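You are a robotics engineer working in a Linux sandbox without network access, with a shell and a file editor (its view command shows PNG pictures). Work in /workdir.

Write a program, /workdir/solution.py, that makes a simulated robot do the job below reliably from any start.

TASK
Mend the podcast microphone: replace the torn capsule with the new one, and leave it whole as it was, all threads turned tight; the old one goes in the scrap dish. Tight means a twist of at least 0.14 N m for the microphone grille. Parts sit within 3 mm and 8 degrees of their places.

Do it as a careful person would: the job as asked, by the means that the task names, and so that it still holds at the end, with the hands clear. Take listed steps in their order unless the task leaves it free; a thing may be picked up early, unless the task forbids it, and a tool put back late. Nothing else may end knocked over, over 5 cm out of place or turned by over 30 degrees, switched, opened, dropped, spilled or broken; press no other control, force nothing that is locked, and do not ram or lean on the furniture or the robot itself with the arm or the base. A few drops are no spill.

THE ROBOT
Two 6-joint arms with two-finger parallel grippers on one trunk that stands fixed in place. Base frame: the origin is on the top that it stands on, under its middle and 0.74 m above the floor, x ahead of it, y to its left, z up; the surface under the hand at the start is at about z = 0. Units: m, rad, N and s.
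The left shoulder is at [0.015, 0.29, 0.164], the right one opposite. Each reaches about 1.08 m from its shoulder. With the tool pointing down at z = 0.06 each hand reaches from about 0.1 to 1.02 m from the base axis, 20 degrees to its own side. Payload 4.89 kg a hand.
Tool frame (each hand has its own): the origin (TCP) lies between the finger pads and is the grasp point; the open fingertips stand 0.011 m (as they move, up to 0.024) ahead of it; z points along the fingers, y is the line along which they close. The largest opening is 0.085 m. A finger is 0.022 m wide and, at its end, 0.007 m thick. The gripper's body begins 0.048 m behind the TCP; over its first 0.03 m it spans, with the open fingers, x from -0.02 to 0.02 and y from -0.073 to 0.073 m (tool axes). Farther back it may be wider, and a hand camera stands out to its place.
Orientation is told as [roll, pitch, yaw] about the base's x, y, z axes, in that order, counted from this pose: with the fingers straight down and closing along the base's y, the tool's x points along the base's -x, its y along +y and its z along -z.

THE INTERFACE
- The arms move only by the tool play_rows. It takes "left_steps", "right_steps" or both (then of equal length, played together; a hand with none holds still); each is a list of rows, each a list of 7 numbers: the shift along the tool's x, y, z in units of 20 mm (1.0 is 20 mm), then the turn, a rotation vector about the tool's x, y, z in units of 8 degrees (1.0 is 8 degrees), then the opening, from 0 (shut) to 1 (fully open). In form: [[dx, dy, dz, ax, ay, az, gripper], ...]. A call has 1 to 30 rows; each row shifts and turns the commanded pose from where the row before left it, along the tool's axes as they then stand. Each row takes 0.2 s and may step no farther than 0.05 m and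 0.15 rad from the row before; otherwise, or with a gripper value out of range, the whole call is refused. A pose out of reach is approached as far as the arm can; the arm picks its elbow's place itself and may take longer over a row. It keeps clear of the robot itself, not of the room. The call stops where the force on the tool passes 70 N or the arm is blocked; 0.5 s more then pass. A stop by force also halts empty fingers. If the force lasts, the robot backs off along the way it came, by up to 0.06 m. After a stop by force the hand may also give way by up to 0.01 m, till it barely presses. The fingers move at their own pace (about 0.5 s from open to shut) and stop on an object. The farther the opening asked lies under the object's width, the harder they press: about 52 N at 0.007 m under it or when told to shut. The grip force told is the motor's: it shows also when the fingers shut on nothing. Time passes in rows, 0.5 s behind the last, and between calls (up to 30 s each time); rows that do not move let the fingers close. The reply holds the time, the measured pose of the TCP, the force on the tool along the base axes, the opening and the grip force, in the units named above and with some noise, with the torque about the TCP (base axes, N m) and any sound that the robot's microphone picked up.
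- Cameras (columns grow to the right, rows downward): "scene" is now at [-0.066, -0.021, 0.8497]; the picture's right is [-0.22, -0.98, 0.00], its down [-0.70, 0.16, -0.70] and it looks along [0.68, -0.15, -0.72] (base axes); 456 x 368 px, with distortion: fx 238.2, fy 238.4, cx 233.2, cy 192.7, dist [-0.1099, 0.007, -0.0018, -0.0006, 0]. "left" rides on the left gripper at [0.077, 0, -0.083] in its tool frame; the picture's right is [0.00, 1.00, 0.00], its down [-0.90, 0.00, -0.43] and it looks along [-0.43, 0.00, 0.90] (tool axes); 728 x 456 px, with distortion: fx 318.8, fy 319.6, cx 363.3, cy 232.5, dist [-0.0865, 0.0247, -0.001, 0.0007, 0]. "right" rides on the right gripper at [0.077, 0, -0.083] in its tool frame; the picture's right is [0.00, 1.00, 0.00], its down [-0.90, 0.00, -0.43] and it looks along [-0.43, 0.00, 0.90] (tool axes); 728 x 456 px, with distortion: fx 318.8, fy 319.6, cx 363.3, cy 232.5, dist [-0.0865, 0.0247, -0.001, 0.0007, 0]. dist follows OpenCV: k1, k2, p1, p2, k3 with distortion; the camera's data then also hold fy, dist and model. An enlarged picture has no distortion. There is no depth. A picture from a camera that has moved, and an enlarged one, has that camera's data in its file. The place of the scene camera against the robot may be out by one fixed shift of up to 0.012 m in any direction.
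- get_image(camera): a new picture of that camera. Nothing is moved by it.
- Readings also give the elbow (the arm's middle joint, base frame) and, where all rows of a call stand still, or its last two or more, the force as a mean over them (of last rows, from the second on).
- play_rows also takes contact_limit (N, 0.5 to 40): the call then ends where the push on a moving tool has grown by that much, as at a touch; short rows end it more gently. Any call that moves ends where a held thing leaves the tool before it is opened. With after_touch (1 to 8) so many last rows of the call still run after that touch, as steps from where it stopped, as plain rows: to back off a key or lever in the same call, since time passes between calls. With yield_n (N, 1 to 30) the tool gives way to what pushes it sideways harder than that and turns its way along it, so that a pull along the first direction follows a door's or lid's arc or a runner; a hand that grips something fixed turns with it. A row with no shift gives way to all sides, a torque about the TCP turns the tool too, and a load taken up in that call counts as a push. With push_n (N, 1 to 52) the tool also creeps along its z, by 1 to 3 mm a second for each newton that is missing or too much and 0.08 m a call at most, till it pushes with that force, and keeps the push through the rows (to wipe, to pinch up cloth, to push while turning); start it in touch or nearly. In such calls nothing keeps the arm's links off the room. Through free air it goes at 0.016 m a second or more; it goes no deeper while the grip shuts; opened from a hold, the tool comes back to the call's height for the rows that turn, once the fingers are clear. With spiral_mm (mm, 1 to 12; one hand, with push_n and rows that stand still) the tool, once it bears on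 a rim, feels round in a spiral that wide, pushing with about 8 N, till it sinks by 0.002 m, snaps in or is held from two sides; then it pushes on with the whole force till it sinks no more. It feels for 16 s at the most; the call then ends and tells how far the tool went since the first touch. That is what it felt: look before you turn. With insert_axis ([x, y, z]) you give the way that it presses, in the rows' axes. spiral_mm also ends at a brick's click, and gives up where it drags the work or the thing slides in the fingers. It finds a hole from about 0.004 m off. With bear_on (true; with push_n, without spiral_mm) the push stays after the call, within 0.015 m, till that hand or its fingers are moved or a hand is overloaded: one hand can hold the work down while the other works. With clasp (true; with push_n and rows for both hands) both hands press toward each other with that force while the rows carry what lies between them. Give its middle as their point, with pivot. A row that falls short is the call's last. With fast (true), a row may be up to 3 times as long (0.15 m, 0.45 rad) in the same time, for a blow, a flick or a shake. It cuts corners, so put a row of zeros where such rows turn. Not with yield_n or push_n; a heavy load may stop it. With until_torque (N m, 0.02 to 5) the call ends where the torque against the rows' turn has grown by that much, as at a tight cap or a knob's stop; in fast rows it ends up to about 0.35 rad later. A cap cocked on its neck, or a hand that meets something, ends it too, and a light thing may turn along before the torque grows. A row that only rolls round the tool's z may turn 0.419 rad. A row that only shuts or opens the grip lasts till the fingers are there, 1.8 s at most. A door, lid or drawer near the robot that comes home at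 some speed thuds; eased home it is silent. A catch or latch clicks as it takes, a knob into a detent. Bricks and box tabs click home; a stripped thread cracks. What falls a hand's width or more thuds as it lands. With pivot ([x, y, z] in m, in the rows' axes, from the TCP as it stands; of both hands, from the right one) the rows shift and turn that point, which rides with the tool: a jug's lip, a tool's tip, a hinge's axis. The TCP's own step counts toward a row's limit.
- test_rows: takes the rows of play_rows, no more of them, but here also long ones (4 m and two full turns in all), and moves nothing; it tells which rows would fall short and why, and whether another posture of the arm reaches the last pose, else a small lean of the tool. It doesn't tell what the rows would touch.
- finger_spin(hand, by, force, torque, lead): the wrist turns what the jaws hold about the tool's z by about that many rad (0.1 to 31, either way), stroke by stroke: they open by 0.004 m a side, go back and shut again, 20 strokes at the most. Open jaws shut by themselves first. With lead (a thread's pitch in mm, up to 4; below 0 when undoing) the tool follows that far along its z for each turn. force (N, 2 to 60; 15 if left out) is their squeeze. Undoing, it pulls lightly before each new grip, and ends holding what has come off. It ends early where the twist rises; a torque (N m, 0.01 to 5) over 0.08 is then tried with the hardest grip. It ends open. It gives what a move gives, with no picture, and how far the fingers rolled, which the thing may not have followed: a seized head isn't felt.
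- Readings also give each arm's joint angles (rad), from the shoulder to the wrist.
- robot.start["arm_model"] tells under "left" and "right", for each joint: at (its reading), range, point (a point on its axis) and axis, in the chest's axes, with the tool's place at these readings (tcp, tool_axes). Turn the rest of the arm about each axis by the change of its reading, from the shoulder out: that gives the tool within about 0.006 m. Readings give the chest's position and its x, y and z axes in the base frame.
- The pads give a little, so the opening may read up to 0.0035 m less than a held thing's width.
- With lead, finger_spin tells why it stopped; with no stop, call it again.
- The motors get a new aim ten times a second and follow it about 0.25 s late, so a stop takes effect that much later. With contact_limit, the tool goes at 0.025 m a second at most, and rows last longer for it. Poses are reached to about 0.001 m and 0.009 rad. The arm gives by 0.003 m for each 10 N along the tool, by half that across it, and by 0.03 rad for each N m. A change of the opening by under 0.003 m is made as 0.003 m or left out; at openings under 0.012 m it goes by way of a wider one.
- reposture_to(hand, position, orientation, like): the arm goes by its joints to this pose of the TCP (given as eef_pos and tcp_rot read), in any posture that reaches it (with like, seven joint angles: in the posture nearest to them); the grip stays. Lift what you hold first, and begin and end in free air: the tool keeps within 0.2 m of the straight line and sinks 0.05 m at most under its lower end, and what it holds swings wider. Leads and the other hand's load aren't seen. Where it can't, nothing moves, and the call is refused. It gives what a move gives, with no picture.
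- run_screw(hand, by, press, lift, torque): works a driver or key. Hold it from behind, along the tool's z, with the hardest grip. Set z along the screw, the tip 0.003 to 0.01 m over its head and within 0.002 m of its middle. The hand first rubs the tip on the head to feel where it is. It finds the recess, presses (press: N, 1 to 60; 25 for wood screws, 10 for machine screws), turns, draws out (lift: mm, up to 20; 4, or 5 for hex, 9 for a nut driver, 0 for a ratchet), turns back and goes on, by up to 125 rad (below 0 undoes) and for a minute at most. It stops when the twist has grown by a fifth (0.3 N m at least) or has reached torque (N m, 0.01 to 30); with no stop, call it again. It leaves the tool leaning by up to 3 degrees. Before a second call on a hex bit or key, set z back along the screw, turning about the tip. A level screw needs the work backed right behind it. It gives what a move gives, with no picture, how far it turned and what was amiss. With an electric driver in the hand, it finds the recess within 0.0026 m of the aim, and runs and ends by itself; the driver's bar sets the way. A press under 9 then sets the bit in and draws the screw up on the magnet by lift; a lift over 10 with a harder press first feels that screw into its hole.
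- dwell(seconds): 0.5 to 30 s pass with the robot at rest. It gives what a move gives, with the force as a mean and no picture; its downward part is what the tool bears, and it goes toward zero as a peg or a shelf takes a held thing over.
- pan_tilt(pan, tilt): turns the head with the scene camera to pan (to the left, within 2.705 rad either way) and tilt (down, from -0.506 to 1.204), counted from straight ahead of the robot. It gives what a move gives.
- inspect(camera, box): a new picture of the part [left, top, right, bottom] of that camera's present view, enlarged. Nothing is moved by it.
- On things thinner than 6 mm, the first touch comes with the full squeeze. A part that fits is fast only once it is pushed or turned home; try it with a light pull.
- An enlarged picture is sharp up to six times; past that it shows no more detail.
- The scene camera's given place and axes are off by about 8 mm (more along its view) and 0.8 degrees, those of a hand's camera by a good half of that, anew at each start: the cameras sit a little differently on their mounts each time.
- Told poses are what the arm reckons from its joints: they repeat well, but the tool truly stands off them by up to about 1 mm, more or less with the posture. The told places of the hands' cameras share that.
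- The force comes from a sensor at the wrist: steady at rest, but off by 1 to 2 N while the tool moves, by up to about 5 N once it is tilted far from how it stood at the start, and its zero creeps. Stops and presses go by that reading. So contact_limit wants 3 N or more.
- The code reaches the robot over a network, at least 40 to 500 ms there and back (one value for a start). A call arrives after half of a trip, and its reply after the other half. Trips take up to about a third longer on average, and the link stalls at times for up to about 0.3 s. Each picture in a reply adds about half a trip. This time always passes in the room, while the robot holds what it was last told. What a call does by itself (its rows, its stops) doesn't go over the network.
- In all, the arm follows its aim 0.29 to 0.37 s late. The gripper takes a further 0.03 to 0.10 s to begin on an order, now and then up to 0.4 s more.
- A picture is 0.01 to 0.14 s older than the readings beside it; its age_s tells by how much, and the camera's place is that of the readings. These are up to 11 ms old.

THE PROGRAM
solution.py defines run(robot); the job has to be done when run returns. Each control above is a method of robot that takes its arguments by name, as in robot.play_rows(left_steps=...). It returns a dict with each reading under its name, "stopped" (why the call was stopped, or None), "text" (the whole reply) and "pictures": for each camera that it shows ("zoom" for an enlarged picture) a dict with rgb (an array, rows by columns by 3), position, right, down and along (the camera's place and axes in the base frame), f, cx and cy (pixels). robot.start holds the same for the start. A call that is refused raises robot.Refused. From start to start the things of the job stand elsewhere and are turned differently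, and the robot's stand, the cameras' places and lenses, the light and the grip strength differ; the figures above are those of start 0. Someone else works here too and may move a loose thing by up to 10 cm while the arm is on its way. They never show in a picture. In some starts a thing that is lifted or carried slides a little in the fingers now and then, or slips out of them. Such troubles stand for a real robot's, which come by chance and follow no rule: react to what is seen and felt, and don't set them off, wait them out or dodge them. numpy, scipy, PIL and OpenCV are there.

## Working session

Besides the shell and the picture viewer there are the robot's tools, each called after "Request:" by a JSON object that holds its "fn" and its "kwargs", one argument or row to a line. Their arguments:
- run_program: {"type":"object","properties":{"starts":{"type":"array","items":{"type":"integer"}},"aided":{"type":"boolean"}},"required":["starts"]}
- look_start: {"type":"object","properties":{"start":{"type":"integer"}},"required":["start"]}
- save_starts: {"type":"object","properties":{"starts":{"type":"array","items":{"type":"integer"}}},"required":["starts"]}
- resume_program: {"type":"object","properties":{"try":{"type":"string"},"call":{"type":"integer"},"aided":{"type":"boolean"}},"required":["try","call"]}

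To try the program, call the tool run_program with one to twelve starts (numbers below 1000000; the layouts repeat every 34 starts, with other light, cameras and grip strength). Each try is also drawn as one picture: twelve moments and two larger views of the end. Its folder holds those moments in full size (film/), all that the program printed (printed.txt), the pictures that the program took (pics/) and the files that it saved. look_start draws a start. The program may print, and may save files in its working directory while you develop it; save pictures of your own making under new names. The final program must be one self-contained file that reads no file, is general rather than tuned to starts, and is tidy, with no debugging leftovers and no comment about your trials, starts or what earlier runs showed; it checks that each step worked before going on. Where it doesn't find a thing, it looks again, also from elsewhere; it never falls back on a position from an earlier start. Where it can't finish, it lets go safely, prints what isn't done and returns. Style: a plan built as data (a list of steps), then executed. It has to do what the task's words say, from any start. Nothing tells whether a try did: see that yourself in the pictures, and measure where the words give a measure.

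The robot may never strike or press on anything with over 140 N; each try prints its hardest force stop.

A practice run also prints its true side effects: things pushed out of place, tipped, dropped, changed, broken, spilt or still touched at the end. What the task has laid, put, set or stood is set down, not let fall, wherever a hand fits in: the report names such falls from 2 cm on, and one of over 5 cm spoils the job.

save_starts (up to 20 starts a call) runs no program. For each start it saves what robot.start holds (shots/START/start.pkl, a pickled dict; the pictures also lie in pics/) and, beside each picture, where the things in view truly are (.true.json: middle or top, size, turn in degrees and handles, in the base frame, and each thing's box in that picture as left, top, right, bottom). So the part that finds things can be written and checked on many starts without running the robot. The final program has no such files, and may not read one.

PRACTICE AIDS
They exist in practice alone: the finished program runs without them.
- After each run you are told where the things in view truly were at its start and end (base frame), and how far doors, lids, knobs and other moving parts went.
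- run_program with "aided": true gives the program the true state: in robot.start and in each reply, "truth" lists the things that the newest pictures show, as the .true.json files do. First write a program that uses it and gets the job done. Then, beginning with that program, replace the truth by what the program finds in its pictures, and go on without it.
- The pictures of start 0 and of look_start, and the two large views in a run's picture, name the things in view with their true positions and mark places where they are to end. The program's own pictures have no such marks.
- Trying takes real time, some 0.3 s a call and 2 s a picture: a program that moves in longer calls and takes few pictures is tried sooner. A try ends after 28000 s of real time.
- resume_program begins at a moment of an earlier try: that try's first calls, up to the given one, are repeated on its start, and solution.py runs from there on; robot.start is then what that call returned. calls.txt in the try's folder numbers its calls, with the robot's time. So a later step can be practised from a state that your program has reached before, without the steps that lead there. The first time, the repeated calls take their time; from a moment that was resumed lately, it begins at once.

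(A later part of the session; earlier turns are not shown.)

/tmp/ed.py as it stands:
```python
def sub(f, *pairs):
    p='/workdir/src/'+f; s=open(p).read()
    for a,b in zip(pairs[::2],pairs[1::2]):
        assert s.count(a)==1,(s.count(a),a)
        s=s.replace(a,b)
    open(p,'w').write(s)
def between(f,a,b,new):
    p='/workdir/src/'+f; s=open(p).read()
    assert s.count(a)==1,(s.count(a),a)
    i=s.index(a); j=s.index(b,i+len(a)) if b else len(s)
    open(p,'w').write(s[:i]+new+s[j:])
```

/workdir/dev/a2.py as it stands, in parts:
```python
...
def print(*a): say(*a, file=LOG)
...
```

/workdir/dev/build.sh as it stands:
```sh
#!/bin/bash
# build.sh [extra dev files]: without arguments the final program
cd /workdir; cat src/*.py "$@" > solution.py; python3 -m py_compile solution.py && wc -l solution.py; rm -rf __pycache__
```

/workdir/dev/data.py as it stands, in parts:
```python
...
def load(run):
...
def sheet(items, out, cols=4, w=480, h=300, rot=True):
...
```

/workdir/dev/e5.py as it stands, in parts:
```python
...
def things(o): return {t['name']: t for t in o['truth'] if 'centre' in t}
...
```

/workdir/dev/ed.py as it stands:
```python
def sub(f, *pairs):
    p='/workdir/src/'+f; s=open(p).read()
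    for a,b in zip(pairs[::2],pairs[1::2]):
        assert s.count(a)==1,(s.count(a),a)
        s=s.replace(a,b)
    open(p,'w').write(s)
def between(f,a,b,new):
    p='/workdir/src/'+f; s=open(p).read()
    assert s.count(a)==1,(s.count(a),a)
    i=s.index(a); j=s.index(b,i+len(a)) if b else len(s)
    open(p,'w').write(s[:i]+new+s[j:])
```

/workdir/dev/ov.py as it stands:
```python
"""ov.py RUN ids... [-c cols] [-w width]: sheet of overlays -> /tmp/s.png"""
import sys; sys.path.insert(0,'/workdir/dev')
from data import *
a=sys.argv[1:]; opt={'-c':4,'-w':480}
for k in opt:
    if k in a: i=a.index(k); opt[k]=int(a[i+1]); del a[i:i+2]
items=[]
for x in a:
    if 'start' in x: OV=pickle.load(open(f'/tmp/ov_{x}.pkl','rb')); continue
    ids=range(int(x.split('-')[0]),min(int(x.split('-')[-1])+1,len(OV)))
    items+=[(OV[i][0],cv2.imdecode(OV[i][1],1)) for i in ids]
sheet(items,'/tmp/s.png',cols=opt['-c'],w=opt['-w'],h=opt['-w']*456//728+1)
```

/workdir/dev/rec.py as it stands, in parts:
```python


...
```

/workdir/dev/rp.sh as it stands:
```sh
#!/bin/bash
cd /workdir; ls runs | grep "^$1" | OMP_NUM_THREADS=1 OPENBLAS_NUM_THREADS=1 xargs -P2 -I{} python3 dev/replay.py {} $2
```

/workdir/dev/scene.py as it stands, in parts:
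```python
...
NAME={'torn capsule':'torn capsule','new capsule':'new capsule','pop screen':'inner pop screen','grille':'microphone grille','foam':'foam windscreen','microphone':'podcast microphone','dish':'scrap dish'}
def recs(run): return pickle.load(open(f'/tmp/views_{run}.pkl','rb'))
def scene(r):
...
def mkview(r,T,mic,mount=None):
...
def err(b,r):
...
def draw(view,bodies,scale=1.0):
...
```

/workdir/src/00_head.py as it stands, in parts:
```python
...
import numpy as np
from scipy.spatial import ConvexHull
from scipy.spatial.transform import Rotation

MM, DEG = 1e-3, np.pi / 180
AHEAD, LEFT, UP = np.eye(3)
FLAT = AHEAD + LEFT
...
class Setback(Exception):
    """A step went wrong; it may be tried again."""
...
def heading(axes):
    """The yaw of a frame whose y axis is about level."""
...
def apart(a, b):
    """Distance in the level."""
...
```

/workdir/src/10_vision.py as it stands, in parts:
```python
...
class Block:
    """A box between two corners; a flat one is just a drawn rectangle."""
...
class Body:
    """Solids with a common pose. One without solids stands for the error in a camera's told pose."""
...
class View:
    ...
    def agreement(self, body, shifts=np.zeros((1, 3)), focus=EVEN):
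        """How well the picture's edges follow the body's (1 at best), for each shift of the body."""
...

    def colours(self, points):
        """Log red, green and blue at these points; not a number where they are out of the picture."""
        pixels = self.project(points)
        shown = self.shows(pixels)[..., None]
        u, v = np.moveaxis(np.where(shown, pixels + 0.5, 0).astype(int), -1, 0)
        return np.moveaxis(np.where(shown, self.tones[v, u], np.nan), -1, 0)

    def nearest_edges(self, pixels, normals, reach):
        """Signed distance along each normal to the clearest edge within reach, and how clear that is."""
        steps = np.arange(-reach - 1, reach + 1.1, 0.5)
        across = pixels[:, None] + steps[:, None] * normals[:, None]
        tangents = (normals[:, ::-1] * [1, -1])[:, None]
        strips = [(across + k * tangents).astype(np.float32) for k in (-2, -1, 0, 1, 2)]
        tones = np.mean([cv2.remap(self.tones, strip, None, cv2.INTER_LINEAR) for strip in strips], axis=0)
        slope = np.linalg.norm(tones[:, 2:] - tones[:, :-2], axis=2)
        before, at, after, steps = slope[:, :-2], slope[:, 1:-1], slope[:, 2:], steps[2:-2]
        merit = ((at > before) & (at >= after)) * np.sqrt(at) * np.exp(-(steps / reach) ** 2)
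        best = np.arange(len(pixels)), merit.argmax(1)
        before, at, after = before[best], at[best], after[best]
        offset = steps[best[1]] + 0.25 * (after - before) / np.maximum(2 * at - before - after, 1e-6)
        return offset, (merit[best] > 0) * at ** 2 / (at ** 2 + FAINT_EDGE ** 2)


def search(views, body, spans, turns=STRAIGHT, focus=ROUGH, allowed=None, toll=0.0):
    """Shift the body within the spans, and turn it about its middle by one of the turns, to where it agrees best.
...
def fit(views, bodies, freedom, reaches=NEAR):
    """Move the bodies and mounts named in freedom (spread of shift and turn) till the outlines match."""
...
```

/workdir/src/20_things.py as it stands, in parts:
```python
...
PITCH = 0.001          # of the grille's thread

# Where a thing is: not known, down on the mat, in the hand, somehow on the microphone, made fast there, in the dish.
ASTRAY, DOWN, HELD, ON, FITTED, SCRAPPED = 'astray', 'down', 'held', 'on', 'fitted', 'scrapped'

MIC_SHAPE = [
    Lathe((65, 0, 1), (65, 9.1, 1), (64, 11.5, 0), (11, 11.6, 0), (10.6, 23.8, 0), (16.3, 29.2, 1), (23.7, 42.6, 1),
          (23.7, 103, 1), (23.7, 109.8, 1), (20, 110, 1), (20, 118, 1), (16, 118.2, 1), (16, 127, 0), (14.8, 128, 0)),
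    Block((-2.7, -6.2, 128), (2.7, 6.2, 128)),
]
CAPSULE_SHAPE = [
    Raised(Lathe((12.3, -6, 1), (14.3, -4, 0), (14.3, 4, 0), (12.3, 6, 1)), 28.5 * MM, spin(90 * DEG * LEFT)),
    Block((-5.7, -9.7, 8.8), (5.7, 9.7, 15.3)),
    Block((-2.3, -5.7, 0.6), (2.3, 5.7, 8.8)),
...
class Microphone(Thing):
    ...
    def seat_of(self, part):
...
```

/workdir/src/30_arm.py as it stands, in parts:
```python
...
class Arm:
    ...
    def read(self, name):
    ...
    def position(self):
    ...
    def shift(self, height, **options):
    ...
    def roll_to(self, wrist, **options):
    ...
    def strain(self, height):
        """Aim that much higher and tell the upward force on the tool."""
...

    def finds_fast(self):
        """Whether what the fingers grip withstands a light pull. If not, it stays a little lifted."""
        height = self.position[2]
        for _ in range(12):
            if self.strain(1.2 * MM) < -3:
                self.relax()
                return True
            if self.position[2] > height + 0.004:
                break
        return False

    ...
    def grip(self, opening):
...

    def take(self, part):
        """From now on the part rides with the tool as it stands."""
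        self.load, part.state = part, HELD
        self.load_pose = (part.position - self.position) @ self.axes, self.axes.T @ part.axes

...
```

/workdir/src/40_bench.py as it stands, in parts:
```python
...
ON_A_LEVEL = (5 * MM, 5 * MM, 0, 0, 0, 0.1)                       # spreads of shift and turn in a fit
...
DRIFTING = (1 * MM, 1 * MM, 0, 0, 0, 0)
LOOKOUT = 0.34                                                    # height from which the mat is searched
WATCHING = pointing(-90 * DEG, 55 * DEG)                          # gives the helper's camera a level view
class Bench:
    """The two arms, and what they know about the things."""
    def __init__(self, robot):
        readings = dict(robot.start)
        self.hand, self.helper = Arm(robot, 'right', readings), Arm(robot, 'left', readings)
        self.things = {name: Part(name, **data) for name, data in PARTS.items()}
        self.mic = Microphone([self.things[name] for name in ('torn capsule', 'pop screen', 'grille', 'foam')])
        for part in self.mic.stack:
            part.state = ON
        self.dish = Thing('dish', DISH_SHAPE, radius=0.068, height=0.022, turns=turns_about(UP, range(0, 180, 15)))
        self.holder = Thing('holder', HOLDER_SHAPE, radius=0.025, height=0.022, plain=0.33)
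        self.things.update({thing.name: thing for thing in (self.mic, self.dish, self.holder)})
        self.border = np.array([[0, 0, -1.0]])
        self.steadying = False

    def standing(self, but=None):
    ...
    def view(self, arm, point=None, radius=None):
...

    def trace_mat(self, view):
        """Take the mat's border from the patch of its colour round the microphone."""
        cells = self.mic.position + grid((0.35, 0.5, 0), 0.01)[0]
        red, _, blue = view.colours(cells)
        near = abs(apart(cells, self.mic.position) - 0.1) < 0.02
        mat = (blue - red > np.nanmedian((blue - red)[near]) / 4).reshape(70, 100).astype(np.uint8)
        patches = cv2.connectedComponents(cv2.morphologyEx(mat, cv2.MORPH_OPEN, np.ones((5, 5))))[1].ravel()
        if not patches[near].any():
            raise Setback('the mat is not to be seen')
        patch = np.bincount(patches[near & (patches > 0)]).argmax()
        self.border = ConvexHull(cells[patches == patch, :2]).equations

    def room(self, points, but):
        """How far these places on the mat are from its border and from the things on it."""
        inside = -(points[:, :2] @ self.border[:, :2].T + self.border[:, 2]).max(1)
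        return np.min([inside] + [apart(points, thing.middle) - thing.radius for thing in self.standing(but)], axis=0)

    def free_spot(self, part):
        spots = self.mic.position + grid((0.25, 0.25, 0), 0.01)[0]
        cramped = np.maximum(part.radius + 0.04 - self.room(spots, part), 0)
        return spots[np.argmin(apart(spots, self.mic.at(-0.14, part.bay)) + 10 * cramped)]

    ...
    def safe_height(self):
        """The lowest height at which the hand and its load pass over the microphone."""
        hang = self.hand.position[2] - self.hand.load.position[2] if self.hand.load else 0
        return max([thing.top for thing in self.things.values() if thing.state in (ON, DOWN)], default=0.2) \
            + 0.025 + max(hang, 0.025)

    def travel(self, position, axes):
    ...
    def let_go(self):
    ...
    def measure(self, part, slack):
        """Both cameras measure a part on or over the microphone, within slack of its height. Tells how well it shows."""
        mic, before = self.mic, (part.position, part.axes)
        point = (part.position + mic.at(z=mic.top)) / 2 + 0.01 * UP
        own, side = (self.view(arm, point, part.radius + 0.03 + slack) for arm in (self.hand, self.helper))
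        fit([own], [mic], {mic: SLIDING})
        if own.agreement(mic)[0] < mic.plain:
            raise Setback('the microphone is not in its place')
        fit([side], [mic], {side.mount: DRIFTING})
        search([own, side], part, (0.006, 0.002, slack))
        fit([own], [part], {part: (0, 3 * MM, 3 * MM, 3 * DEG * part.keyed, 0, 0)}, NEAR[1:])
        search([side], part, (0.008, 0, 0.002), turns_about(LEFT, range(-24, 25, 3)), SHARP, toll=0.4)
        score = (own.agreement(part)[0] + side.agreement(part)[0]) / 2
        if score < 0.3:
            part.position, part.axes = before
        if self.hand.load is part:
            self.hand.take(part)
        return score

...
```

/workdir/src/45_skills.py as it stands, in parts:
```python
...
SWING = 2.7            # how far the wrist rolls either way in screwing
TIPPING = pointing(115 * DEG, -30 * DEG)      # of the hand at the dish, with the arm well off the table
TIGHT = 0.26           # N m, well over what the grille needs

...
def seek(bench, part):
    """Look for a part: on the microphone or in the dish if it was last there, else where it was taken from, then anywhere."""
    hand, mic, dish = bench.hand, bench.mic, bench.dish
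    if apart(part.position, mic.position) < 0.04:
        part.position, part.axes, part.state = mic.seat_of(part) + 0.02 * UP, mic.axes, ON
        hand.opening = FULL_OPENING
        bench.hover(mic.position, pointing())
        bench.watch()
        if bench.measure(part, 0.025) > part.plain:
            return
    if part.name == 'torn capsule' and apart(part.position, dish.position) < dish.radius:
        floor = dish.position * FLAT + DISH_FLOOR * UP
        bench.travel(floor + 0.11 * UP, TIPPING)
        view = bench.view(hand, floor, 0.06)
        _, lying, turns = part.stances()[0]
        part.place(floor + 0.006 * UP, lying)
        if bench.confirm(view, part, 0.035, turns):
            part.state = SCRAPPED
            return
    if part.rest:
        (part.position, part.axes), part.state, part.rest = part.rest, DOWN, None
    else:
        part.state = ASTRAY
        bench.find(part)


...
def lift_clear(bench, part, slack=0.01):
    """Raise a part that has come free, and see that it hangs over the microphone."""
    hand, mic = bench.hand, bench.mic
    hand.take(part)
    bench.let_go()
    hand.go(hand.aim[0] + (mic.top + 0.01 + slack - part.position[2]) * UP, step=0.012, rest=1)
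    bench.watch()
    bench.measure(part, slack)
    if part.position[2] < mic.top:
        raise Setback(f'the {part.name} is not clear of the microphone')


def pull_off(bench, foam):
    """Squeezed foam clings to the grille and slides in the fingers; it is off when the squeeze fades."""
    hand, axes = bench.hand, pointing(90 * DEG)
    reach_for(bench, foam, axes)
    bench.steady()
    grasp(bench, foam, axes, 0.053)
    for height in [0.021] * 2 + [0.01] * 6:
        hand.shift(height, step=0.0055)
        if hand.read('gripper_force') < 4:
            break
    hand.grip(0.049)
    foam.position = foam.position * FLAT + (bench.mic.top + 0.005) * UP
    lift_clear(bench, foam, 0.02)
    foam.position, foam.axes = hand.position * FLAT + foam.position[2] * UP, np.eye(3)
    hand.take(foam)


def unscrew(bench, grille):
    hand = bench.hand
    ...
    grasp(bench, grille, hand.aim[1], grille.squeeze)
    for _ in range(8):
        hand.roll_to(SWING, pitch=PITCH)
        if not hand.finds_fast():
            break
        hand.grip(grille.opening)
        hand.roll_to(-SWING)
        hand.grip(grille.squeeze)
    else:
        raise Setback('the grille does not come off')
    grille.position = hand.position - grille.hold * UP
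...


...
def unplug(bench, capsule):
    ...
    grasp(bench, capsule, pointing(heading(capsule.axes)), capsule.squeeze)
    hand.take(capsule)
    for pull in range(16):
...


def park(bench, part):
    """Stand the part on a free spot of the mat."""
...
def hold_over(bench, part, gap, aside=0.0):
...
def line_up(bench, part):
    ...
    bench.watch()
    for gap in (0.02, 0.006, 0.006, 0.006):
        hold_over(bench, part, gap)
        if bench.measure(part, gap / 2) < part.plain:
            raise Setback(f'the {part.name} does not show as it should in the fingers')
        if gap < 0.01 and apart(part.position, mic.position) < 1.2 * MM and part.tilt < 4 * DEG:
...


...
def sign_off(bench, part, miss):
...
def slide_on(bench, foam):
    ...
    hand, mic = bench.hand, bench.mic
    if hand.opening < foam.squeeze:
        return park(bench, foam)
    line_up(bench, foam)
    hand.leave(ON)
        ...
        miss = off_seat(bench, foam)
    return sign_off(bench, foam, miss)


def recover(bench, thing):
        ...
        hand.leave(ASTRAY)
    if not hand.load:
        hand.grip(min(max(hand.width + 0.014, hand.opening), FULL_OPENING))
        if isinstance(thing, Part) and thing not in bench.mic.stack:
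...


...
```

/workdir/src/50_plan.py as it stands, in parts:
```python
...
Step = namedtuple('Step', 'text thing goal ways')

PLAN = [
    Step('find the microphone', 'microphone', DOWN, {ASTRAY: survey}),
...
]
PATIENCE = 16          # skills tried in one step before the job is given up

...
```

```bash
cd /workdir; cat > /tmp/t8.py <<'E'
exec(open('/workdir/dev/scene.py').read())
import os
items=[]
shapes={'flat':[Block((-165,-378,0),(165,378,0))],
 'rails':[Block((-165,-378,0),(165,378,0))]+[Block((-165,y,-10),(165,y+12,22)) for y in (378,-390)]}
for f in sorted(glob.glob('/tmp/views_02[45]*')):
    run=f[11:-4]; R=recs(run); T,mic=scene(R[1]); v=mkview(R[0],T,mic); t=R[0]['truth']['podcast microphone tray']; out=[]
    for k,S in shapes.items():
        m=Body(S,mic.position); t0=time.time(); search([v],m,(0.12,0.25,0)); fit([v],[m],{m:ON_A_LEVEL})
        out.append(f"{k} {(m.position-t['centre'])[:2]*1e3} {heading(m.axes)/DEG:.1f} ag {v.agreement(m)[0]:.2f} {time.time()-t0:.1f}s")
    print(run,*out); items.append((run,draw(v,[m],1.5)))
sheet(items[-2:],'/tmp/s.png',2,900,570)
E
python3 /tmp/t8.py
```

```text
024_start1 flat [  2.0 -11.3] 0.2 ag 0.86 0.4s rails [ 0.4 -7.3] 0.0 ag 0.68 0.8s
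024_start12 flat [-0.8  3.5] -0.2 ag 0.83 0.4s rails [-0.8  3.6] -0.2 ag 0.62 0.8s
024_start13 flat [2.2 5.4] 0.2 ag 0.88 0.4s rails [ 2.2 -1.5] 0.1 ag 0.63 0.8s
024_start15 flat [6.0 8.5] -0.0 ag 0.87 0.4s rails [6.0 8.4] -0.0 ag 0.59 0.8s
024_start16 flat [6.6 2.5] 0.2 ag 0.82 0.4s rails [5.2 2.1] -0.0 ag 0.59 0.7s
024_start18 flat [1.1 3.5] -0.2 ag 0.91 0.4s rails [ 1.0 -6.5] -0.2 ag 0.64 0.7s
024_start19 flat [4.6 5.5] 0.1 ag 0.87 0.4s rails [4.6 5.6] 0.1 ag 0.64 0.7s
024_start2 flat [-7.1 -2.3] -0.5 ag 0.87 0.4s rails [-7.1 -4.7] -0.5 ag 0.63 0.6s
024_start21 flat [ 4.7 -7.7] 0.3 ag 0.89 0.3s rails [ 4.7 -7.6] 0.3 ag 0.62 0.7s
024_start22 flat [1.8 7.5] -0.2 ag 0.82 0.3s rails [1.8 4.5] -0.2 ag 0.56 0.7s
024_start3 flat [ 2.6 -7.2] 0.3 ag 0.84 0.3s rails [ 1.5 -2.8] 0.0 ag 0.66 0.7s
024_start6 flat [-2.5  6.0] -0.4 ag 0.90 0.3s rails [-0.8 -3.0] -0.1 ag 0.69 0.7s
025_start12 flat [-0.8  3.5] -0.2 ag 0.83 0.3s rails [-0.8  3.6] -0.2 ag 0.62 0.7s
025_start26 flat [-0.5 -4.0] 0.1 ag 0.79 0.4s rails [-0.4  4.8] 0.1 ag 0.53 0.7s
025_start30 flat [8.9 1.4] -0.8 ag 0.89 0.3s rails [8.8 1.1] -0.8 ag 0.62 0.7s
025_start33 flat [-2.7  6.1] -0.3 ag 0.88 0.3s rails [-2.8 -0.4] -0.3 ag 0.63 0.7s
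```

View /tmp/s.png

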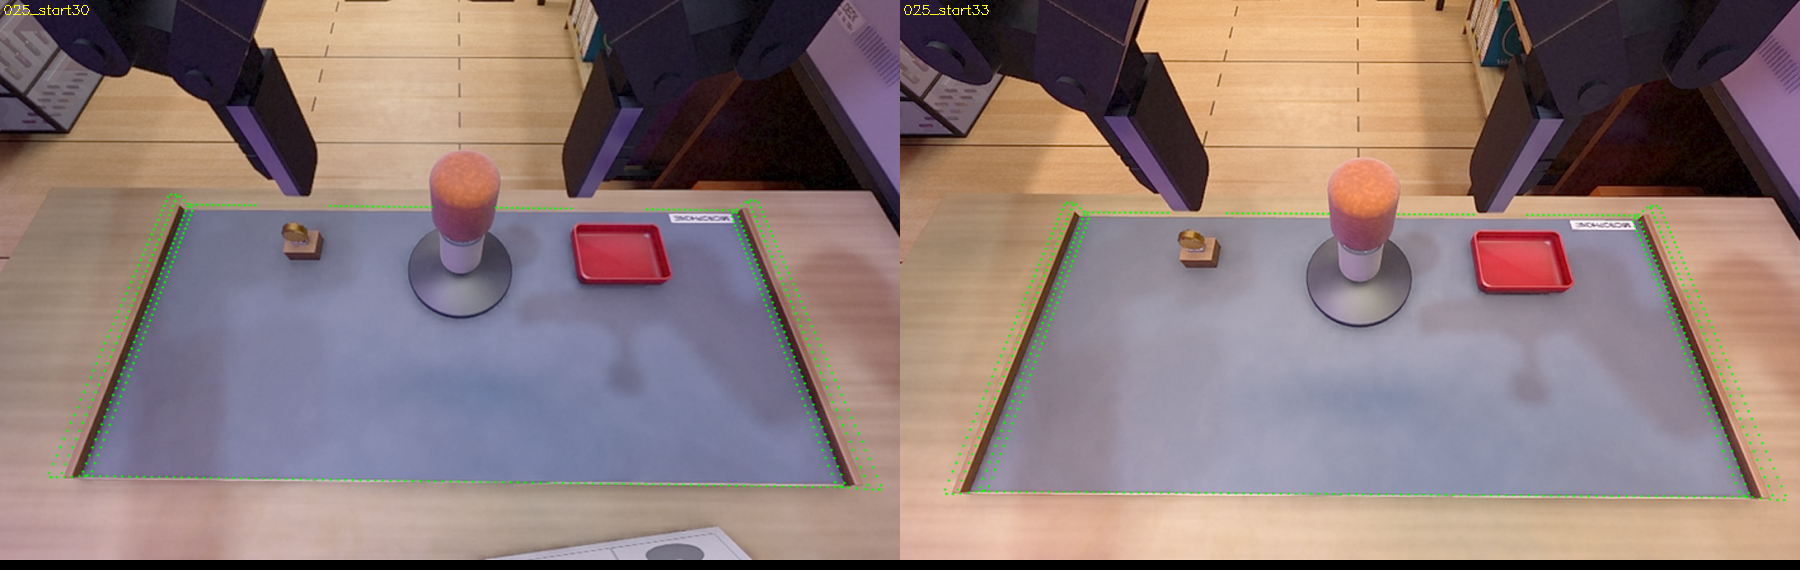

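```bash
cd /workdir; cat > /tmp/e.py <<'E'
exec(open('/workdir/dev/ed.py').read())
sub('00_head.py',"from scipy.spatial import ConvexHull\n","")
between('10_vision.py','    def colours(self','    def nearest_edges','')
sub('20_things.py',
"""# Where a thing is: not known, down on the mat, in the hand, somehow on the microphone, made fast there, in the dish.
ASTRAY, DOWN, HELD, ON, FITTED, SCRAPPED = 'astray', 'down', 'held', 'on', 'fitted', 'scrapped'

""","""# Where a thing is
ASTRAY = 'not known'
DOWN = 'on the mat'
HELD = 'in the fingers'
TAKEN = 'in the fingers, but not fit to be put on'
ON = 'somehow on the microphone'
FITTED = 'home on the microphone'
SCRAPPED = 'in the dish'

MAT_SHAPE = [Block((-165, -378, 0), (165, 378, 0))]
""")
sub('30_arm.py',
'''    def finds_fast(self):
        """Whether what the fingers grip withstands a light pull. If not, it stays a little lifted."""''',
'''    def finds_fast(self, pull):
        """Whether what the fingers grip withstands this pull. If not, it stays a little lifted."""''',
"if self.strain(1.2 * MM) < -3:","if self.strain(1.2 * MM) < -pull:",
"""        self.load, part.state = part, HELD
""","""        if self.load is not part:
            self.load, part.state = part, HELD
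""")
sub('40_bench.py',"        self.border = np.array([[0, 0, -1.0]])\n","        self.mat = None\n",
"""        hang = self.hand.position[2] - self.hand.load.position[2] if self.hand.load else 0
        return max([thing.top for thing in self.things.values() if thing.state in (ON, DOWN)], default=0.2) \\
            + 0.025 + max(hang, 0.025)
""","""        hang = self.hand.position[2] - self.hand.load.position[2] if self.hand.load else 0.01
        return max([thing.top for thing in self.things.values() if thing.state in (ON, DOWN)], default=0.2) + hang + SLIDE
""",
"LOOKOUT = 0.34 ","SLIDE = 0.04                                                      # room for a load to slide in the fingers\nLOOKOUT = 0.34 ")
between('40_bench.py','    def trace_mat(self','    def free_spot','''    def trace_mat(self, view):
        mat = Body(MAT_SHAPE, self.mic.position)
        search([view], mat, (0.15, 0.3, 0))
        fit([view], [mat], {mat: ON_A_LEVEL})
        if view.agreement(mat)[0] < 0.5:
            raise Setback('the mat is not to be seen')
        self.mat = mat

    def room(self, points, but):
        """How far these places on the mat are from its border and from the things on it."""
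        gaps = [apart(points, thing.middle) - thing.radius for thing in self.standing(but)]
        if self.mat:
            gaps += list((MAT_SHAPE[0].high - abs((points - self.mat.position) @ self.mat.axes)).T[:2])
        return np.min([np.ones(len(points)), *gaps], axis=0)

''')
sub('45_skills.py',
"mic.seat_of(part) + 0.02 * UP, mic.axes, ON","mic.seat_of(part) + 0.025 * UP, mic.axes, ON",
"if bench.measure(part, 0.025) > part.plain:","if bench.measure(part, 0.03) > part.plain:",
"""        raise Setback(f'the {part.name} is not clear of the microphone')
""","""        raise Setback(f'the {part.name} is not clear of the microphone')
    part.state = TAKEN
""",
"""    hand.grip(0.049)
    foam.position = foam.position * FLAT + (bench.mic.top + 0.005) * UP
    lift_clear(bench, foam, 0.02)
""","""    hand.shift(0.01, step=0.0055)
    hand.grip(CARRYING)
    foam.position = hand.position - (foam.hold + SLIDE / 2) * UP
    lift_clear(bench, foam, SLIDE / 2 + 0.005)
""",
"TIGHT = 0.26 ","CARRYING = 0.046       # opening at which the empty foam is firmly held\nTIGHT = 0.26 ",
"""    for _ in range(8):
        hand.roll_to(SWING, pitch=PITCH)
        if not hand.finds_fast():
            break
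        hand.grip(grille.opening)
        hand.roll_to(-SWING)
        hand.grip(grille.squeeze)
    else:
""","""    for stroke in range(9):
        if not hand.finds_fast(6):
            break
        if stroke:
            hand.grip(grille.opening)
            hand.roll_to(-SWING)
            hand.grip(grille.squeeze)
        hand.roll_to(SWING, pitch=PITCH)
    else:
""",
"if not hand.finds_fast():\n        raise","if not hand.finds_fast(3):\n        raise",
"""    for gap in (0.02, 0.006, 0.006, 0.006):
        hold_over(bench, part, gap)
        if bench.measure(part, gap / 2) < part.plain:
""","""    for gap in (SLIDE, 0.006, 0.006, 0.006):
        hold_over(bench, part, gap)
        if bench.measure(part, gap - 0.003) < part.plain:
""",
"""    if hand.opening < foam.squeeze:
        return park(bench, foam)
""","",
"    return sign_off(bench, foam, miss)","    sign_off(bench, foam, miss)",
"""    if not hand.load:
        hand.grip(min(max(""","""    if hand.load and not hand.load.keyed:
        hand.load.state = TAKEN
        hand.grip(min(hand.opening, CARRYING))
    if not hand.load:
        hand.grip(min(max(""")
between('50_plan.py','PLAN = [','PATIENCE','''LOOSE = {ASTRAY: seek, DOWN: pick_up, TAKEN: park}

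PLAN = [
    Step('find the microphone', 'microphone', DOWN, {ASTRAY: survey}),
    Step('find the scrap dish', 'dish', DOWN, {ASTRAY: Bench.find}),
    Step('find the new capsule', 'new capsule', DOWN, {ASTRAY: find_spare}),
    Step('take off the foam', 'foam', DOWN, {ON: pull_off, **LOOSE}),
    Step('take off the grille', 'grille', DOWN, {ON: unscrew, **LOOSE}),
    Step('take off the pop screen', 'pop screen', DOWN, {ON: lift_off, **LOOSE}),
    Step('scrap the torn capsule', 'torn capsule', SCRAPPED, {ON: unplug, HELD: scrap, **LOOSE}),
    Step('plug in the new capsule', 'new capsule', FITTED, {HELD: plug_in, ON: unplug, **LOOSE}),
    Step('put on the pop screen', 'pop screen', FITTED, {HELD: put_on, ON: lift_off, **LOOSE}),
    Step('screw on the grille', 'grille', FITTED, {HELD: screw_on, ON: unscrew, **LOOSE}),
    Step('put on the foam', 'foam', FITTED, {HELD: slide_on, ON: pull_off, **LOOSE}),
]
''')
E
python3 /tmp/e.py; grep -n "HELD" src/4*.py src/30*
```

```text
src/30_arm.py:202:            self.load, part.state = part, HELD
```

```bash
cd /workdir; cat > /tmp/e.py <<'E'
exec(open('/workdir/dev/ed.py').read())
sub('30_arm.py',"def take(self, part):","def take(self, part, state):",
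"""        if self.load is not part:
            self.load, part.state = part, HELD
""","""        self.load, part.state = part, state
""")
sub('40_bench.py',"self.hand.take(part)","self.hand.take(part, part.state)")
sub('45_skills.py',"""    hand.take(part)
    bench.let_go()""","""    hand.take(part, TAKEN)
    bench.let_go()""",
"    part.state = TAKEN\n","",
"hand.take(foam)","hand.take(foam, TAKEN)","hand.take(capsule)","hand.take(capsule, HELD)","hand.take(part)\n","hand.take(part, HELD)\n")
E
python3 /tmp/e.py; cat > /tmp/t9.py <<'E'
exec(open('/workdir/dev/scene.py').read())
import os,collections
res=collections.defaultdict(list)
class B(Bench):
    def __init__(s,T,mic,views): s.things,s.mic,s.views=T,mic,views; s.hand=s.helper=type('H',(),{'load':None})
    def view(s,*a): return s.views.pop(0)
for f in sorted(glob.glob('/tmp/views_02[45]*')):
    run=f[11:-4]; R=recs(run); done=set()
    for i,r in enumerate(R):
        w=[x for x in r['who'] if x!='measure']
        if r['who'][:1]==['measure'] and r['side']=='right' and w[0]=='line_up':
            T,mic=scene(r); p=[t for t in T.values() if t.state in('held',HELD)][0]
            if p.name in done: continue
            done.add(p.name)
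            for t in T.values(): t.state={'astray':ASTRAY}.get(t.state,t.state)
            b=B(T,mic,[mkview(r,T,mic),mkview(R[i+1],T,mic)]); t0=time.process_time()
            p.position=p.position+0.015*UP
            s=b.measure(p,0.037); t=R[i+1]['truth'][NAME[p.name]]
            e=(p.middle-t['centre'])*1e3
            if abs(e).max()>2.2 or s<p.plain+0.08: print(run,p.name,round(s,2),err(p,R[i+1]))
            res[p.name].append([*abs(e),s,time.process_time()-t0])
np.set_printoptions(precision=2)
for k,v in res.items(): print(k,len(v),np.mean(v,0),np.min(v,0)[3])
E
python3 /tmp/t9.py
```

```text
025_start12 foam 0.25 [-3.7 -0.5 45.6] yaw -89.6/-83 tilt 0.3/9
new capsule 14 [0.76 0.58 0.29 0.60 1.93] 0.4900658678564276
pop screen 13 [0.52 0.34 0.20 0.87 2.21] 0.8419452195783679
grille 13 [0.58 0.38 0.25 0.72 2.28] 0.620401486700122
foam 13 [0.83 1.02 3.83 0.68 1.62] 0.24757101603135567
```

```bash
cd /workdir; sed -i 's/p.position=p.position+0.015\*UP/pass/; s/views_02\[45\]\*/views_025_start12*/; s/if p.name in done: continue/if p.name!="foam": continue/' /tmp/t9.py; python3 /tmp/t9.py;  python3 dev/ov.py 025_start12 75 76 -c 2 -w 700
```

```text
foam 10 [0.34 0.21 0.49 0.74 1.72] 0.596853461130799
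```

View /tmp/s.png

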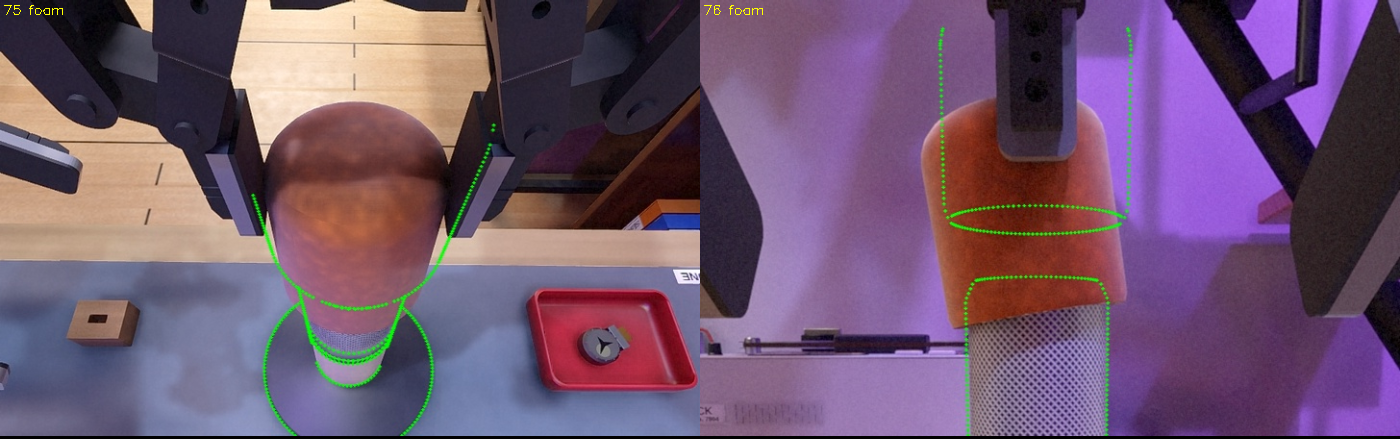

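```bash
cd /workdir; dev/build.sh dev/rec.py; python3 dev/fake.py 2>&1 | tail -2 | cut -c1-200
```

```text
1321 solution.py
Not done: take off the foam; take off the grille; take off the pop screen; scrap the torn capsule; plug in the new capsule; put on the pop screen; screw on the grille; put on the foam.
36
```

Request:
{"fn": "run_program", "kwargs": {
  "starts": [30,33,12,34,35,36,37,38,39,41,42,43],
  "aided": true
}}

```text
start 30: the program ran to its end; ended at 558 s after 375 calls; force stops 0; side effects: none; picture: runs/028_start30/film.png
truly, at the start (base frame, m): foam windscreen middle [0.59, -0.015, 0.164], turned 90.0 degrees; new capsule middle [0.62, 0.185, 0.045], turned 90.0 degrees; microphone grille middle [0.59, -0.015, 0.153], turned 90.0 degrees; scrap dish top [0.61, -0.215, 0.014], turned 90.0 degrees; podcast microphone middle [0.59, -0.015, 0.074], turned 90.0 degrees; podcast microphone tray middle [0.52, -0.015, 0.016], turned 90.0 degrees; microphone leaflet middle [0.199, -0.065, 0.133], turned 97.0 degrees; scrap dish middle [0.61, -0.215, 0.021], turned 90.0 degrees
truly, at the end (base frame, m): foam windscreen middle [0.589, -0.013, 0.164], turned 10.0 degrees; new capsule middle [0.59, -0.013, 0.151], turned 91.0 degrees; microphone grille middle [0.59, -0.013, 0.153], turned 53.0 degrees; torn capsule middle [0.61, -0.213, 0.02], turned -156.0 degrees; scrap dish top [0.61, -0.215, 0.014], turned 90.0 degrees; podcast microphone middle [0.59, -0.013, 0.074], turned 92.0 degrees; podcast microphone tray middle [0.52, -0.015, 0.016], turned 90.0 degrees; scrap dish middle [0.61, -0.215, 0.021], turned 90.0 degrees
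Setback in the step "take off the grille": the grille has left the fingers.
The microphone is mended.

start 33: the program ran to its end; ended at 582 s after 362 calls; force stops 0; side effects: none; picture: runs/028_start33/film.png
truly, at the start (base frame, m): foam windscreen middle [0.59, -0.015, 0.164], turned 90.0 degrees; new capsule middle [0.62, 0.185, 0.045], turned 90.0 degrees; microphone grille middle [0.59, -0.015, 0.153], turned 90.0 degrees; scrap dish top [0.61, -0.215, 0.014], turned 90.0 degrees; scrap dish middle [0.61, -0.215, 0.021], turned 90.0 degrees; podcast microphone middle [0.59, -0.015, 0.074], turned 90.0 degrees; podcast microphone tray middle [0.52, -0.015, 0.016], turned 90.0 degrees
truly, at the end (base frame, m): foam windscreen middle [0.589, -0.013, 0.164], turned 0.0 degrees; new capsule middle [0.589, -0.012, 0.151], turned 92.0 degrees; microphone grille middle [0.589, -0.012, 0.153], turned 89.0 degrees; torn capsule middle [0.61, -0.208, 0.02], turned -150.0 degrees; scrap dish top [0.61, -0.215, 0.014], turned 90.0 degrees; podcast microphone middle [0.589, -0.012, 0.074], turned 92.0 degrees; podcast microphone tray middle [0.52, -0.015, 0.016], turned 90.0 degrees; scrap dish middle [0.61, -0.215, 0.021], turned 90.0 degrees
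Setback in the step "put on the pop screen": the pop screen is not where it was.
The microphone is mended.

start 12: the program ran to its end; ended at 661 s after 400 calls; force stops 0; side effects: none; picture: runs/028_start12/film.png
truly, at the start (base frame, m): foam windscreen middle [0.59, 0.035, 0.164], turned 90.0 degrees; new capsule middle [0.62, 0.235, 0.045], turned 90.0 degrees; microphone grille middle [0.59, 0.035, 0.153], turned 90.0 degrees; scrap dish top [0.61, -0.165, 0.014], turned 90.0 degrees; scrap dish middle [0.61, -0.165, 0.021], turned 90.0 degrees; podcast microphone middle [0.59, 0.035, 0.074], turned 90.0 degrees; podcast microphone tray middle [0.52, 0.035, 0.016], turned 90.0 degrees
truly, at the end (base frame, m): foam windscreen middle [0.592, 0.036, 0.164], turned 14.0 degrees; new capsule middle [0.592, 0.036, 0.151], turned 91.0 degrees; microphone grille middle [0.592, 0.036, 0.153], turned 103.0 degrees; torn capsule middle [0.608, -0.155, 0.02], turned -155.0 degrees; scrap dish top [0.61, -0.165, 0.014], turned 90.0 degrees; podcast microphone middle [0.592, 0.036, 0.074], turned 91.0 degrees; podcast microphone tray middle [0.52, 0.035, 0.016], turned 90.0 degrees; scrap dish middle [0.61, -0.165, 0.021], turned 90.0 degrees
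Setback in the step "put on the pop screen": the pop screen is not where it was.
Setback in the step "put on the pop screen": the pop screen does not go on.
The microphone is mended.

start 34: the program ran to its end; ended at 697 s after 351 calls; force stops 0; side effects: none; picture: runs/028_start34/film.png
truly, at the start (base frame, m): foam windscreen middle [0.59, -0.065, 0.164], turned 90.0 degrees; new capsule middle [0.62, 0.135, 0.045], turned 90.0 degrees; microphone grille middle [0.59, -0.065, 0.153], turned 90.0 degrees; scrap dish top [0.61, -0.265, 0.014], turned 90.0 degrees; microphone leaflet middle [0.205, -0.119, 0.133], turned 85.0 degrees; scrap dish middle [0.61, -0.265, 0.021], turned 90.0 degrees; podcast microphone middle [0.59, -0.065, 0.074], turned 90.0 degrees; podcast microphone tray middle [0.52, -0.065, 0.016], turned 90.0 degrees
truly, at the end (base frame, m): foam windscreen middle [0.589, -0.065, 0.164], turned 2.0 degrees; new capsule middle [0.59, -0.065, 0.151], turned 92.0 degrees; microphone grille middle [0.59, -0.065, 0.153], turned 114.0 degrees; torn capsule middle [0.609, -0.263, 0.02], turned -155.0 degrees; scrap dish top [0.61, -0.265, 0.014], turned 90.0 degrees; podcast microphone middle [0.59, -0.065, 0.074], turned 92.0 degrees; podcast microphone tray middle [0.52, -0.065, 0.016], turned 90.0 degrees; scrap dish middle [0.61, -0.265, 0.021], turned 90.0 degrees
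The microphone is mended.

start 35: the program ran to its end; ended at 644 s after 347 calls; force stops 0; side effects: none; picture: runs/028_start35/film.png
truly, at the start (base frame, m): foam windscreen middle [0.59, -0.015, 0.164], turned 90.0 degrees; new capsule middle [0.62, 0.185, 0.045], turned 90.0 degrees; microphone grille middle [0.59, -0.015, 0.153], turned 90.0 degrees; scrap dish top [0.61, -0.215, 0.014], turned 90.0 degrees; podcast microphone middle [0.59, -0.015, 0.074], turned 90.0 degrees; scrap dish middle [0.61, -0.215, 0.021], turned 90.0 degrees; podcast microphone tray middle [0.52, -0.015, 0.016], turned 90.0 degrees; microphone leaflet middle [0.223, -0.093, 0.133], turned 90.0 degrees
truly, at the end (base frame, m): foam windscreen middle [0.59, -0.013, 0.164], turned 7.0 degrees; new capsule middle [0.59, -0.012, 0.151], turned 92.0 degrees; microphone grille middle [0.59, -0.012, 0.153], turned 97.0 degrees; torn capsule middle [0.609, -0.21, 0.02], turned -155.0 degrees; scrap dish top [0.61, -0.215, 0.014], turned 90.0 degrees; podcast microphone middle [0.59, -0.012, 0.074], turned 92.0 degrees; podcast microphone tray middle [0.52, -0.015, 0.016], turned 90.0 degrees; scrap dish middle [0.61, -0.215, 0.021], turned 90.0 degrees; microphone leaflet middle [0.223, -0.093, 0.133], turned 90.0 degrees
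The microphone is mended.

start 36: the program ran to its end; ended at 685 s after 344 calls; force stops 0; side effects: none; picture: runs/028_start36/film.png
truly, at the start (base frame, m): foam windscreen middle [0.59, -0.015, 0.164], turned 90.0 degrees; new capsule middle [0.62, 0.185, 0.045], turned 90.0 degrees; microphone grille middle [0.59, -0.015, 0.153], turned 90.0 degrees; scrap dish top [0.61, -0.215, 0.014], turned 90.0 degrees; scrap dish middle [0.61, -0.215, 0.021], turned 90.0 degrees; podcast microphone middle [0.59, -0.015, 0.074], turned 90.0 degrees
truly, at the end (base frame, m): foam windscreen middle [0.588, -0.017, 0.164], turned 8.0 degrees; new capsule middle [0.588, -0.017, 0.151], turned 91.0 degrees; microphone grille middle [0.588, -0.017, 0.153], turned 111.0 degrees; torn capsule middle [0.612, -0.216, 0.02], turned -147.0 degrees; scrap dish top [0.61, -0.215, 0.014], turned 90.0 degrees; podcast microphone middle [0.588, -0.017, 0.074], turned 90.0 degrees; podcast microphone tray middle [0.52, -0.015, 0.016], turned 90.0 degrees; scrap dish middle [0.61, -0.215, 0.021], turned 90.0 degrees
The microphone is mended.

start 37: the program ran to its end; ended at 670 s after 428 calls; force stops 0; side effects: none; picture: runs/028_start37/film.png
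truly, at the start (base frame, m): foam windscreen middle [0.59, -0.015, 0.164], turned 90.0 degrees; new capsule middle [0.62, 0.185, 0.045], turned 90.0 degrees; microphone grille middle [0.59, -0.015, 0.153], turned 90.0 degrees; scrap dish top [0.61, -0.215, 0.014], turned 90.0 degrees; scrap dish middle [0.61, -0.215, 0.021], turned 90.0 degrees; podcast microphone middle [0.59, -0.015, 0.074], turned 90.0 degrees; podcast microphone tray middle [0.52, -0.015, 0.016], turned 90.0 degrees; microphone leaflet middle [0.213, -0.083, 0.133], turned 89.0 degrees
truly, at the end (base frame, m): foam windscreen middle [0.589, -0.014, 0.164], turned 8.0 degrees; new capsule middle [0.59, -0.014, 0.151], turned 91.0 degrees; microphone grille middle [0.59, -0.014, 0.153], turned -127.0 degrees; torn capsule middle [0.603, -0.205, 0.02], turned 177.0 degrees; scrap dish top [0.61, -0.215, 0.014], turned 90.0 degrees; podcast microphone middle [0.59, -0.014, 0.074], turned 91.0 degrees; podcast microphone tray middle [0.52, -0.015, 0.016], turned 90.0 degrees; scrap dish middle [0.61, -0.215, 0.021], turned 90.0 degrees
Setback in the step "take off the grille": the grille has left the fingers.
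Setback in the step "put on the pop screen": the pop screen does not go on.
The microphone is mended.

start 38: the program ran to its end; ended at 693 s after 360 calls; force stops 0; side effects: none; picture: runs/028_start38/film.png
truly, at the start (base frame, m): foam windscreen middle [0.59, -0.015, 0.164], turned 90.0 degrees; new capsule middle [0.62, 0.185, 0.045], turned 90.0 degrees; microphone grille middle [0.59, -0.015, 0.153], turned 90.0 degrees; scrap dish top [0.61, -0.215, 0.014], turned 90.0 degrees; scrap dish middle [0.61, -0.215, 0.021], turned 90.0 degrees; podcast microphone middle [0.59, -0.015, 0.074], turned 90.0 degrees; podcast microphone tray middle [0.52, -0.015, 0.016], turned 90.0 degrees; microphone leaflet middle [0.198, 0.036, 0.133], turned 92.0 degrees
truly, at the end (base frame, m): foam windscreen middle [0.588, -0.015, 0.164], turned 0.0 degrees; new capsule middle [0.589, -0.015, 0.151], turned 92.0 degrees; microphone grille middle [0.589, -0.015, 0.153], turned 91.0 degrees; torn capsule middle [0.604, -0.209, 0.02], turned -157.0 degrees; scrap dish top [0.61, -0.215, 0.014], turned 90.0 degrees; podcast microphone middle [0.589, -0.015, 0.074], turned 92.0 degrees; podcast microphone tray middle [0.52, -0.015, 0.016], turned 90.0 degrees; scrap dish middle [0.61, -0.215, 0.021], turned 90.0 degrees
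Setback in the step "put on the pop screen": the pop screen is not where it was.
The microphone is mended.

start 39: the program ran to its end; ended at 601 s after 348 calls; force stops 0; side effects: none; picture: runs/028_start39/film.png
truly, at the start (base frame, m): foam windscreen middle [0.59, -0.015, 0.164], turned 90.0 degrees; new capsule middle [0.62, 0.185, 0.045], turned 90.0 degrees; microphone grille middle [0.59, -0.015, 0.153], turned 90.0 degrees; scrap dish top [0.61, -0.215, 0.014], turned 90.0 degrees; podcast microphone middle [0.59, -0.015, 0.074], turned 90.0 degrees; scrap dish middle [0.61, -0.215, 0.021], turned 90.0 degrees; podcast microphone tray middle [0.52, -0.015, 0.016], turned 90.0 degrees
truly, at the end (base frame, m): foam windscreen middle [0.595, -0.015, 0.164], turned 0.0 degrees; new capsule middle [0.595, -0.015, 0.151], turned 92.0 degrees; microphone grille middle [0.595, -0.015, 0.153], turned 112.0 degrees; torn capsule middle [0.605, -0.201, 0.02], turned -164.0 degrees; scrap dish top [0.61, -0.215, 0.014], turned 90.0 degrees; podcast microphone middle [0.595, -0.015, 0.074], turned 91.0 degrees; podcast microphone tray middle [0.52, -0.015, 0.016], turned 90.0 degrees; scrap dish middle [0.61, -0.215, 0.021], turned 90.0 degrees
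The microphone is mended.

start 41: the program ran to its end; ended at 455 s after 282 calls; force stops 0; side effects: none; picture: runs/028_start41/film.png
truly, at the start (base frame, m): foam windscreen middle [0.59, 0.035, 0.164], turned 90.0 degrees; new capsule middle [0.62, 0.235, 0.045], turned 90.0 degrees; microphone grille middle [0.59, 0.035, 0.153], turned 90.0 degrees; scrap dish top [0.61, -0.165, 0.014], turned 90.0 degrees; scrap dish middle [0.61, -0.165, 0.021], turned 90.0 degrees; podcast microphone middle [0.59, 0.035, 0.074], turned 90.0 degrees; podcast microphone tray middle [0.52, 0.035, 0.016], turned 90.0 degrees
truly, at the end (base frame, m): inner pop screen middle [0.486, 0.038, 0.029], turned -153.0 degrees; foam windscreen middle [0.444, -0.071, 0.042], turned 2.0 degrees; new capsule middle [0.59, 0.035, 0.151], turned 91.0 degrees; microphone grille middle [0.443, 0.028, 0.043], turned 63.0 degrees; torn capsule middle [0.605, -0.155, 0.02], turned -155.0 degrees; scrap dish top [0.61, -0.165, 0.014], turned 90.0 degrees; podcast microphone middle [0.59, 0.035, 0.074], turned 91.0 degrees; podcast microphone tray middle [0.52, 0.035, 0.016], turned 90.0 degrees; scrap dish middle [0.61, -0.165, 0.021], turned 90.0 degrees; microphone leaflet middle [0.204, -0.089, 0.133], turned 98.0 degrees
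Setback in the step "put on the pop screen": the pop screen is not where it was.
Setback in the step "put on the pop screen": the pop screen has fallen over.
Setback in the step "put on the pop screen": the pop screen has fallen over.
Setback in the step "put on the pop screen": the pop screen has fallen over.
Setback in the step "put on the pop screen": the pop screen has fallen over.
Setback in the step "put on the pop screen": the pop screen has fallen over.
Setback in the step "put on the pop screen": the pop screen has fallen over.
Setback in the step "put on the pop screen": the pop screen has fallen over.
Not done: put on the pop screen; screw on the grille; put on the foam.

start 42: the program ran to its end; ended at 583 s after 366 calls; force stops 0; side effects: none; picture: runs/028_start42/film.png
truly, at the start (base frame, m): foam windscreen middle [0.59, -0.015, 0.164], turned 90.0 degrees; new capsule middle [0.62, 0.185, 0.045], turned 90.0 degrees; microphone grille middle [0.59, -0.015, 0.153], turned 90.0 degrees; scrap dish top [0.61, -0.215, 0.014], turned 90.0 degrees; scrap dish middle [0.61, -0.215, 0.021], turned 90.0 degrees; podcast microphone middle [0.59, -0.015, 0.074], turned 90.0 degrees; podcast microphone tray middle [0.52, -0.015, 0.016], turned 90.0 degrees; microphone leaflet middle [0.218, -0.081, 0.133], turned 90.0 degrees
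truly, at the end (base frame, m): foam windscreen middle [0.591, -0.015, 0.164], turned 7.0 degrees; new capsule middle [0.591, -0.015, 0.151], turned 92.0 degrees; microphone grille middle [0.591, -0.015, 0.153], turned 99.0 degrees; torn capsule middle [0.608, -0.211, 0.02], turned -154.0 degrees; scrap dish top [0.61, -0.215, 0.014], turned 90.0 degrees; podcast microphone middle [0.591, -0.015, 0.074], turned 92.0 degrees; podcast microphone tray middle [0.52, -0.015, 0.016], turned 90.0 degrees; scrap dish middle [0.61, -0.215, 0.021], turned 90.0 degrees
Setback in the step "screw on the grille": the grille has left the fingers.
The microphone is mended.

start 43: the program ran to its end; ended at 615 s after 348 calls; force stops 0; side effects: none; picture: runs/028_start43/film.png
truly, at the start (base frame, m): foam windscreen middle [0.59, -0.015, 0.164], turned 90.0 degrees; new capsule middle [0.62, 0.185, 0.045], turned 90.0 degrees; microphone grille middle [0.59, -0.015, 0.153], turned 90.0 degrees; scrap dish top [0.61, -0.215, 0.014], turned 90.0 degrees; scrap dish middle [0.61, -0.215, 0.021], turned 90.0 degrees; podcast microphone middle [0.59, -0.015, 0.074], turned 90.0 degrees; podcast microphone tray middle [0.52, -0.015, 0.016], turned 90.0 degrees; microphone leaflet middle [0.173, -0.079, 0.133], turned 93.0 degrees
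truly, at the end (base frame, m): foam windscreen middle [0.591, -0.013, 0.164], turned 5.0 degrees; new capsule middle [0.591, -0.013, 0.151], turned 91.0 degrees; microphone grille middle [0.591, -0.013, 0.153], turned 101.0 degrees; torn capsule middle [0.609, -0.214, 0.02], turned -142.0 degrees; scrap dish top [0.61, -0.215, 0.014], turned 90.0 degrees; podcast microphone middle [0.591, -0.013, 0.074], turned 91.0 degrees; podcast microphone tray middle [0.52, -0.015, 0.016], turned 90.0 degrees; scrap dish middle [0.61, -0.215, 0.021], turned 90.0 degrees
The microphone is mended.
```

```bash
cd /workdir; timeout 575 dev/rp.sh 028; ls /tmp/log_028* | wc -l
```

```text
12
```

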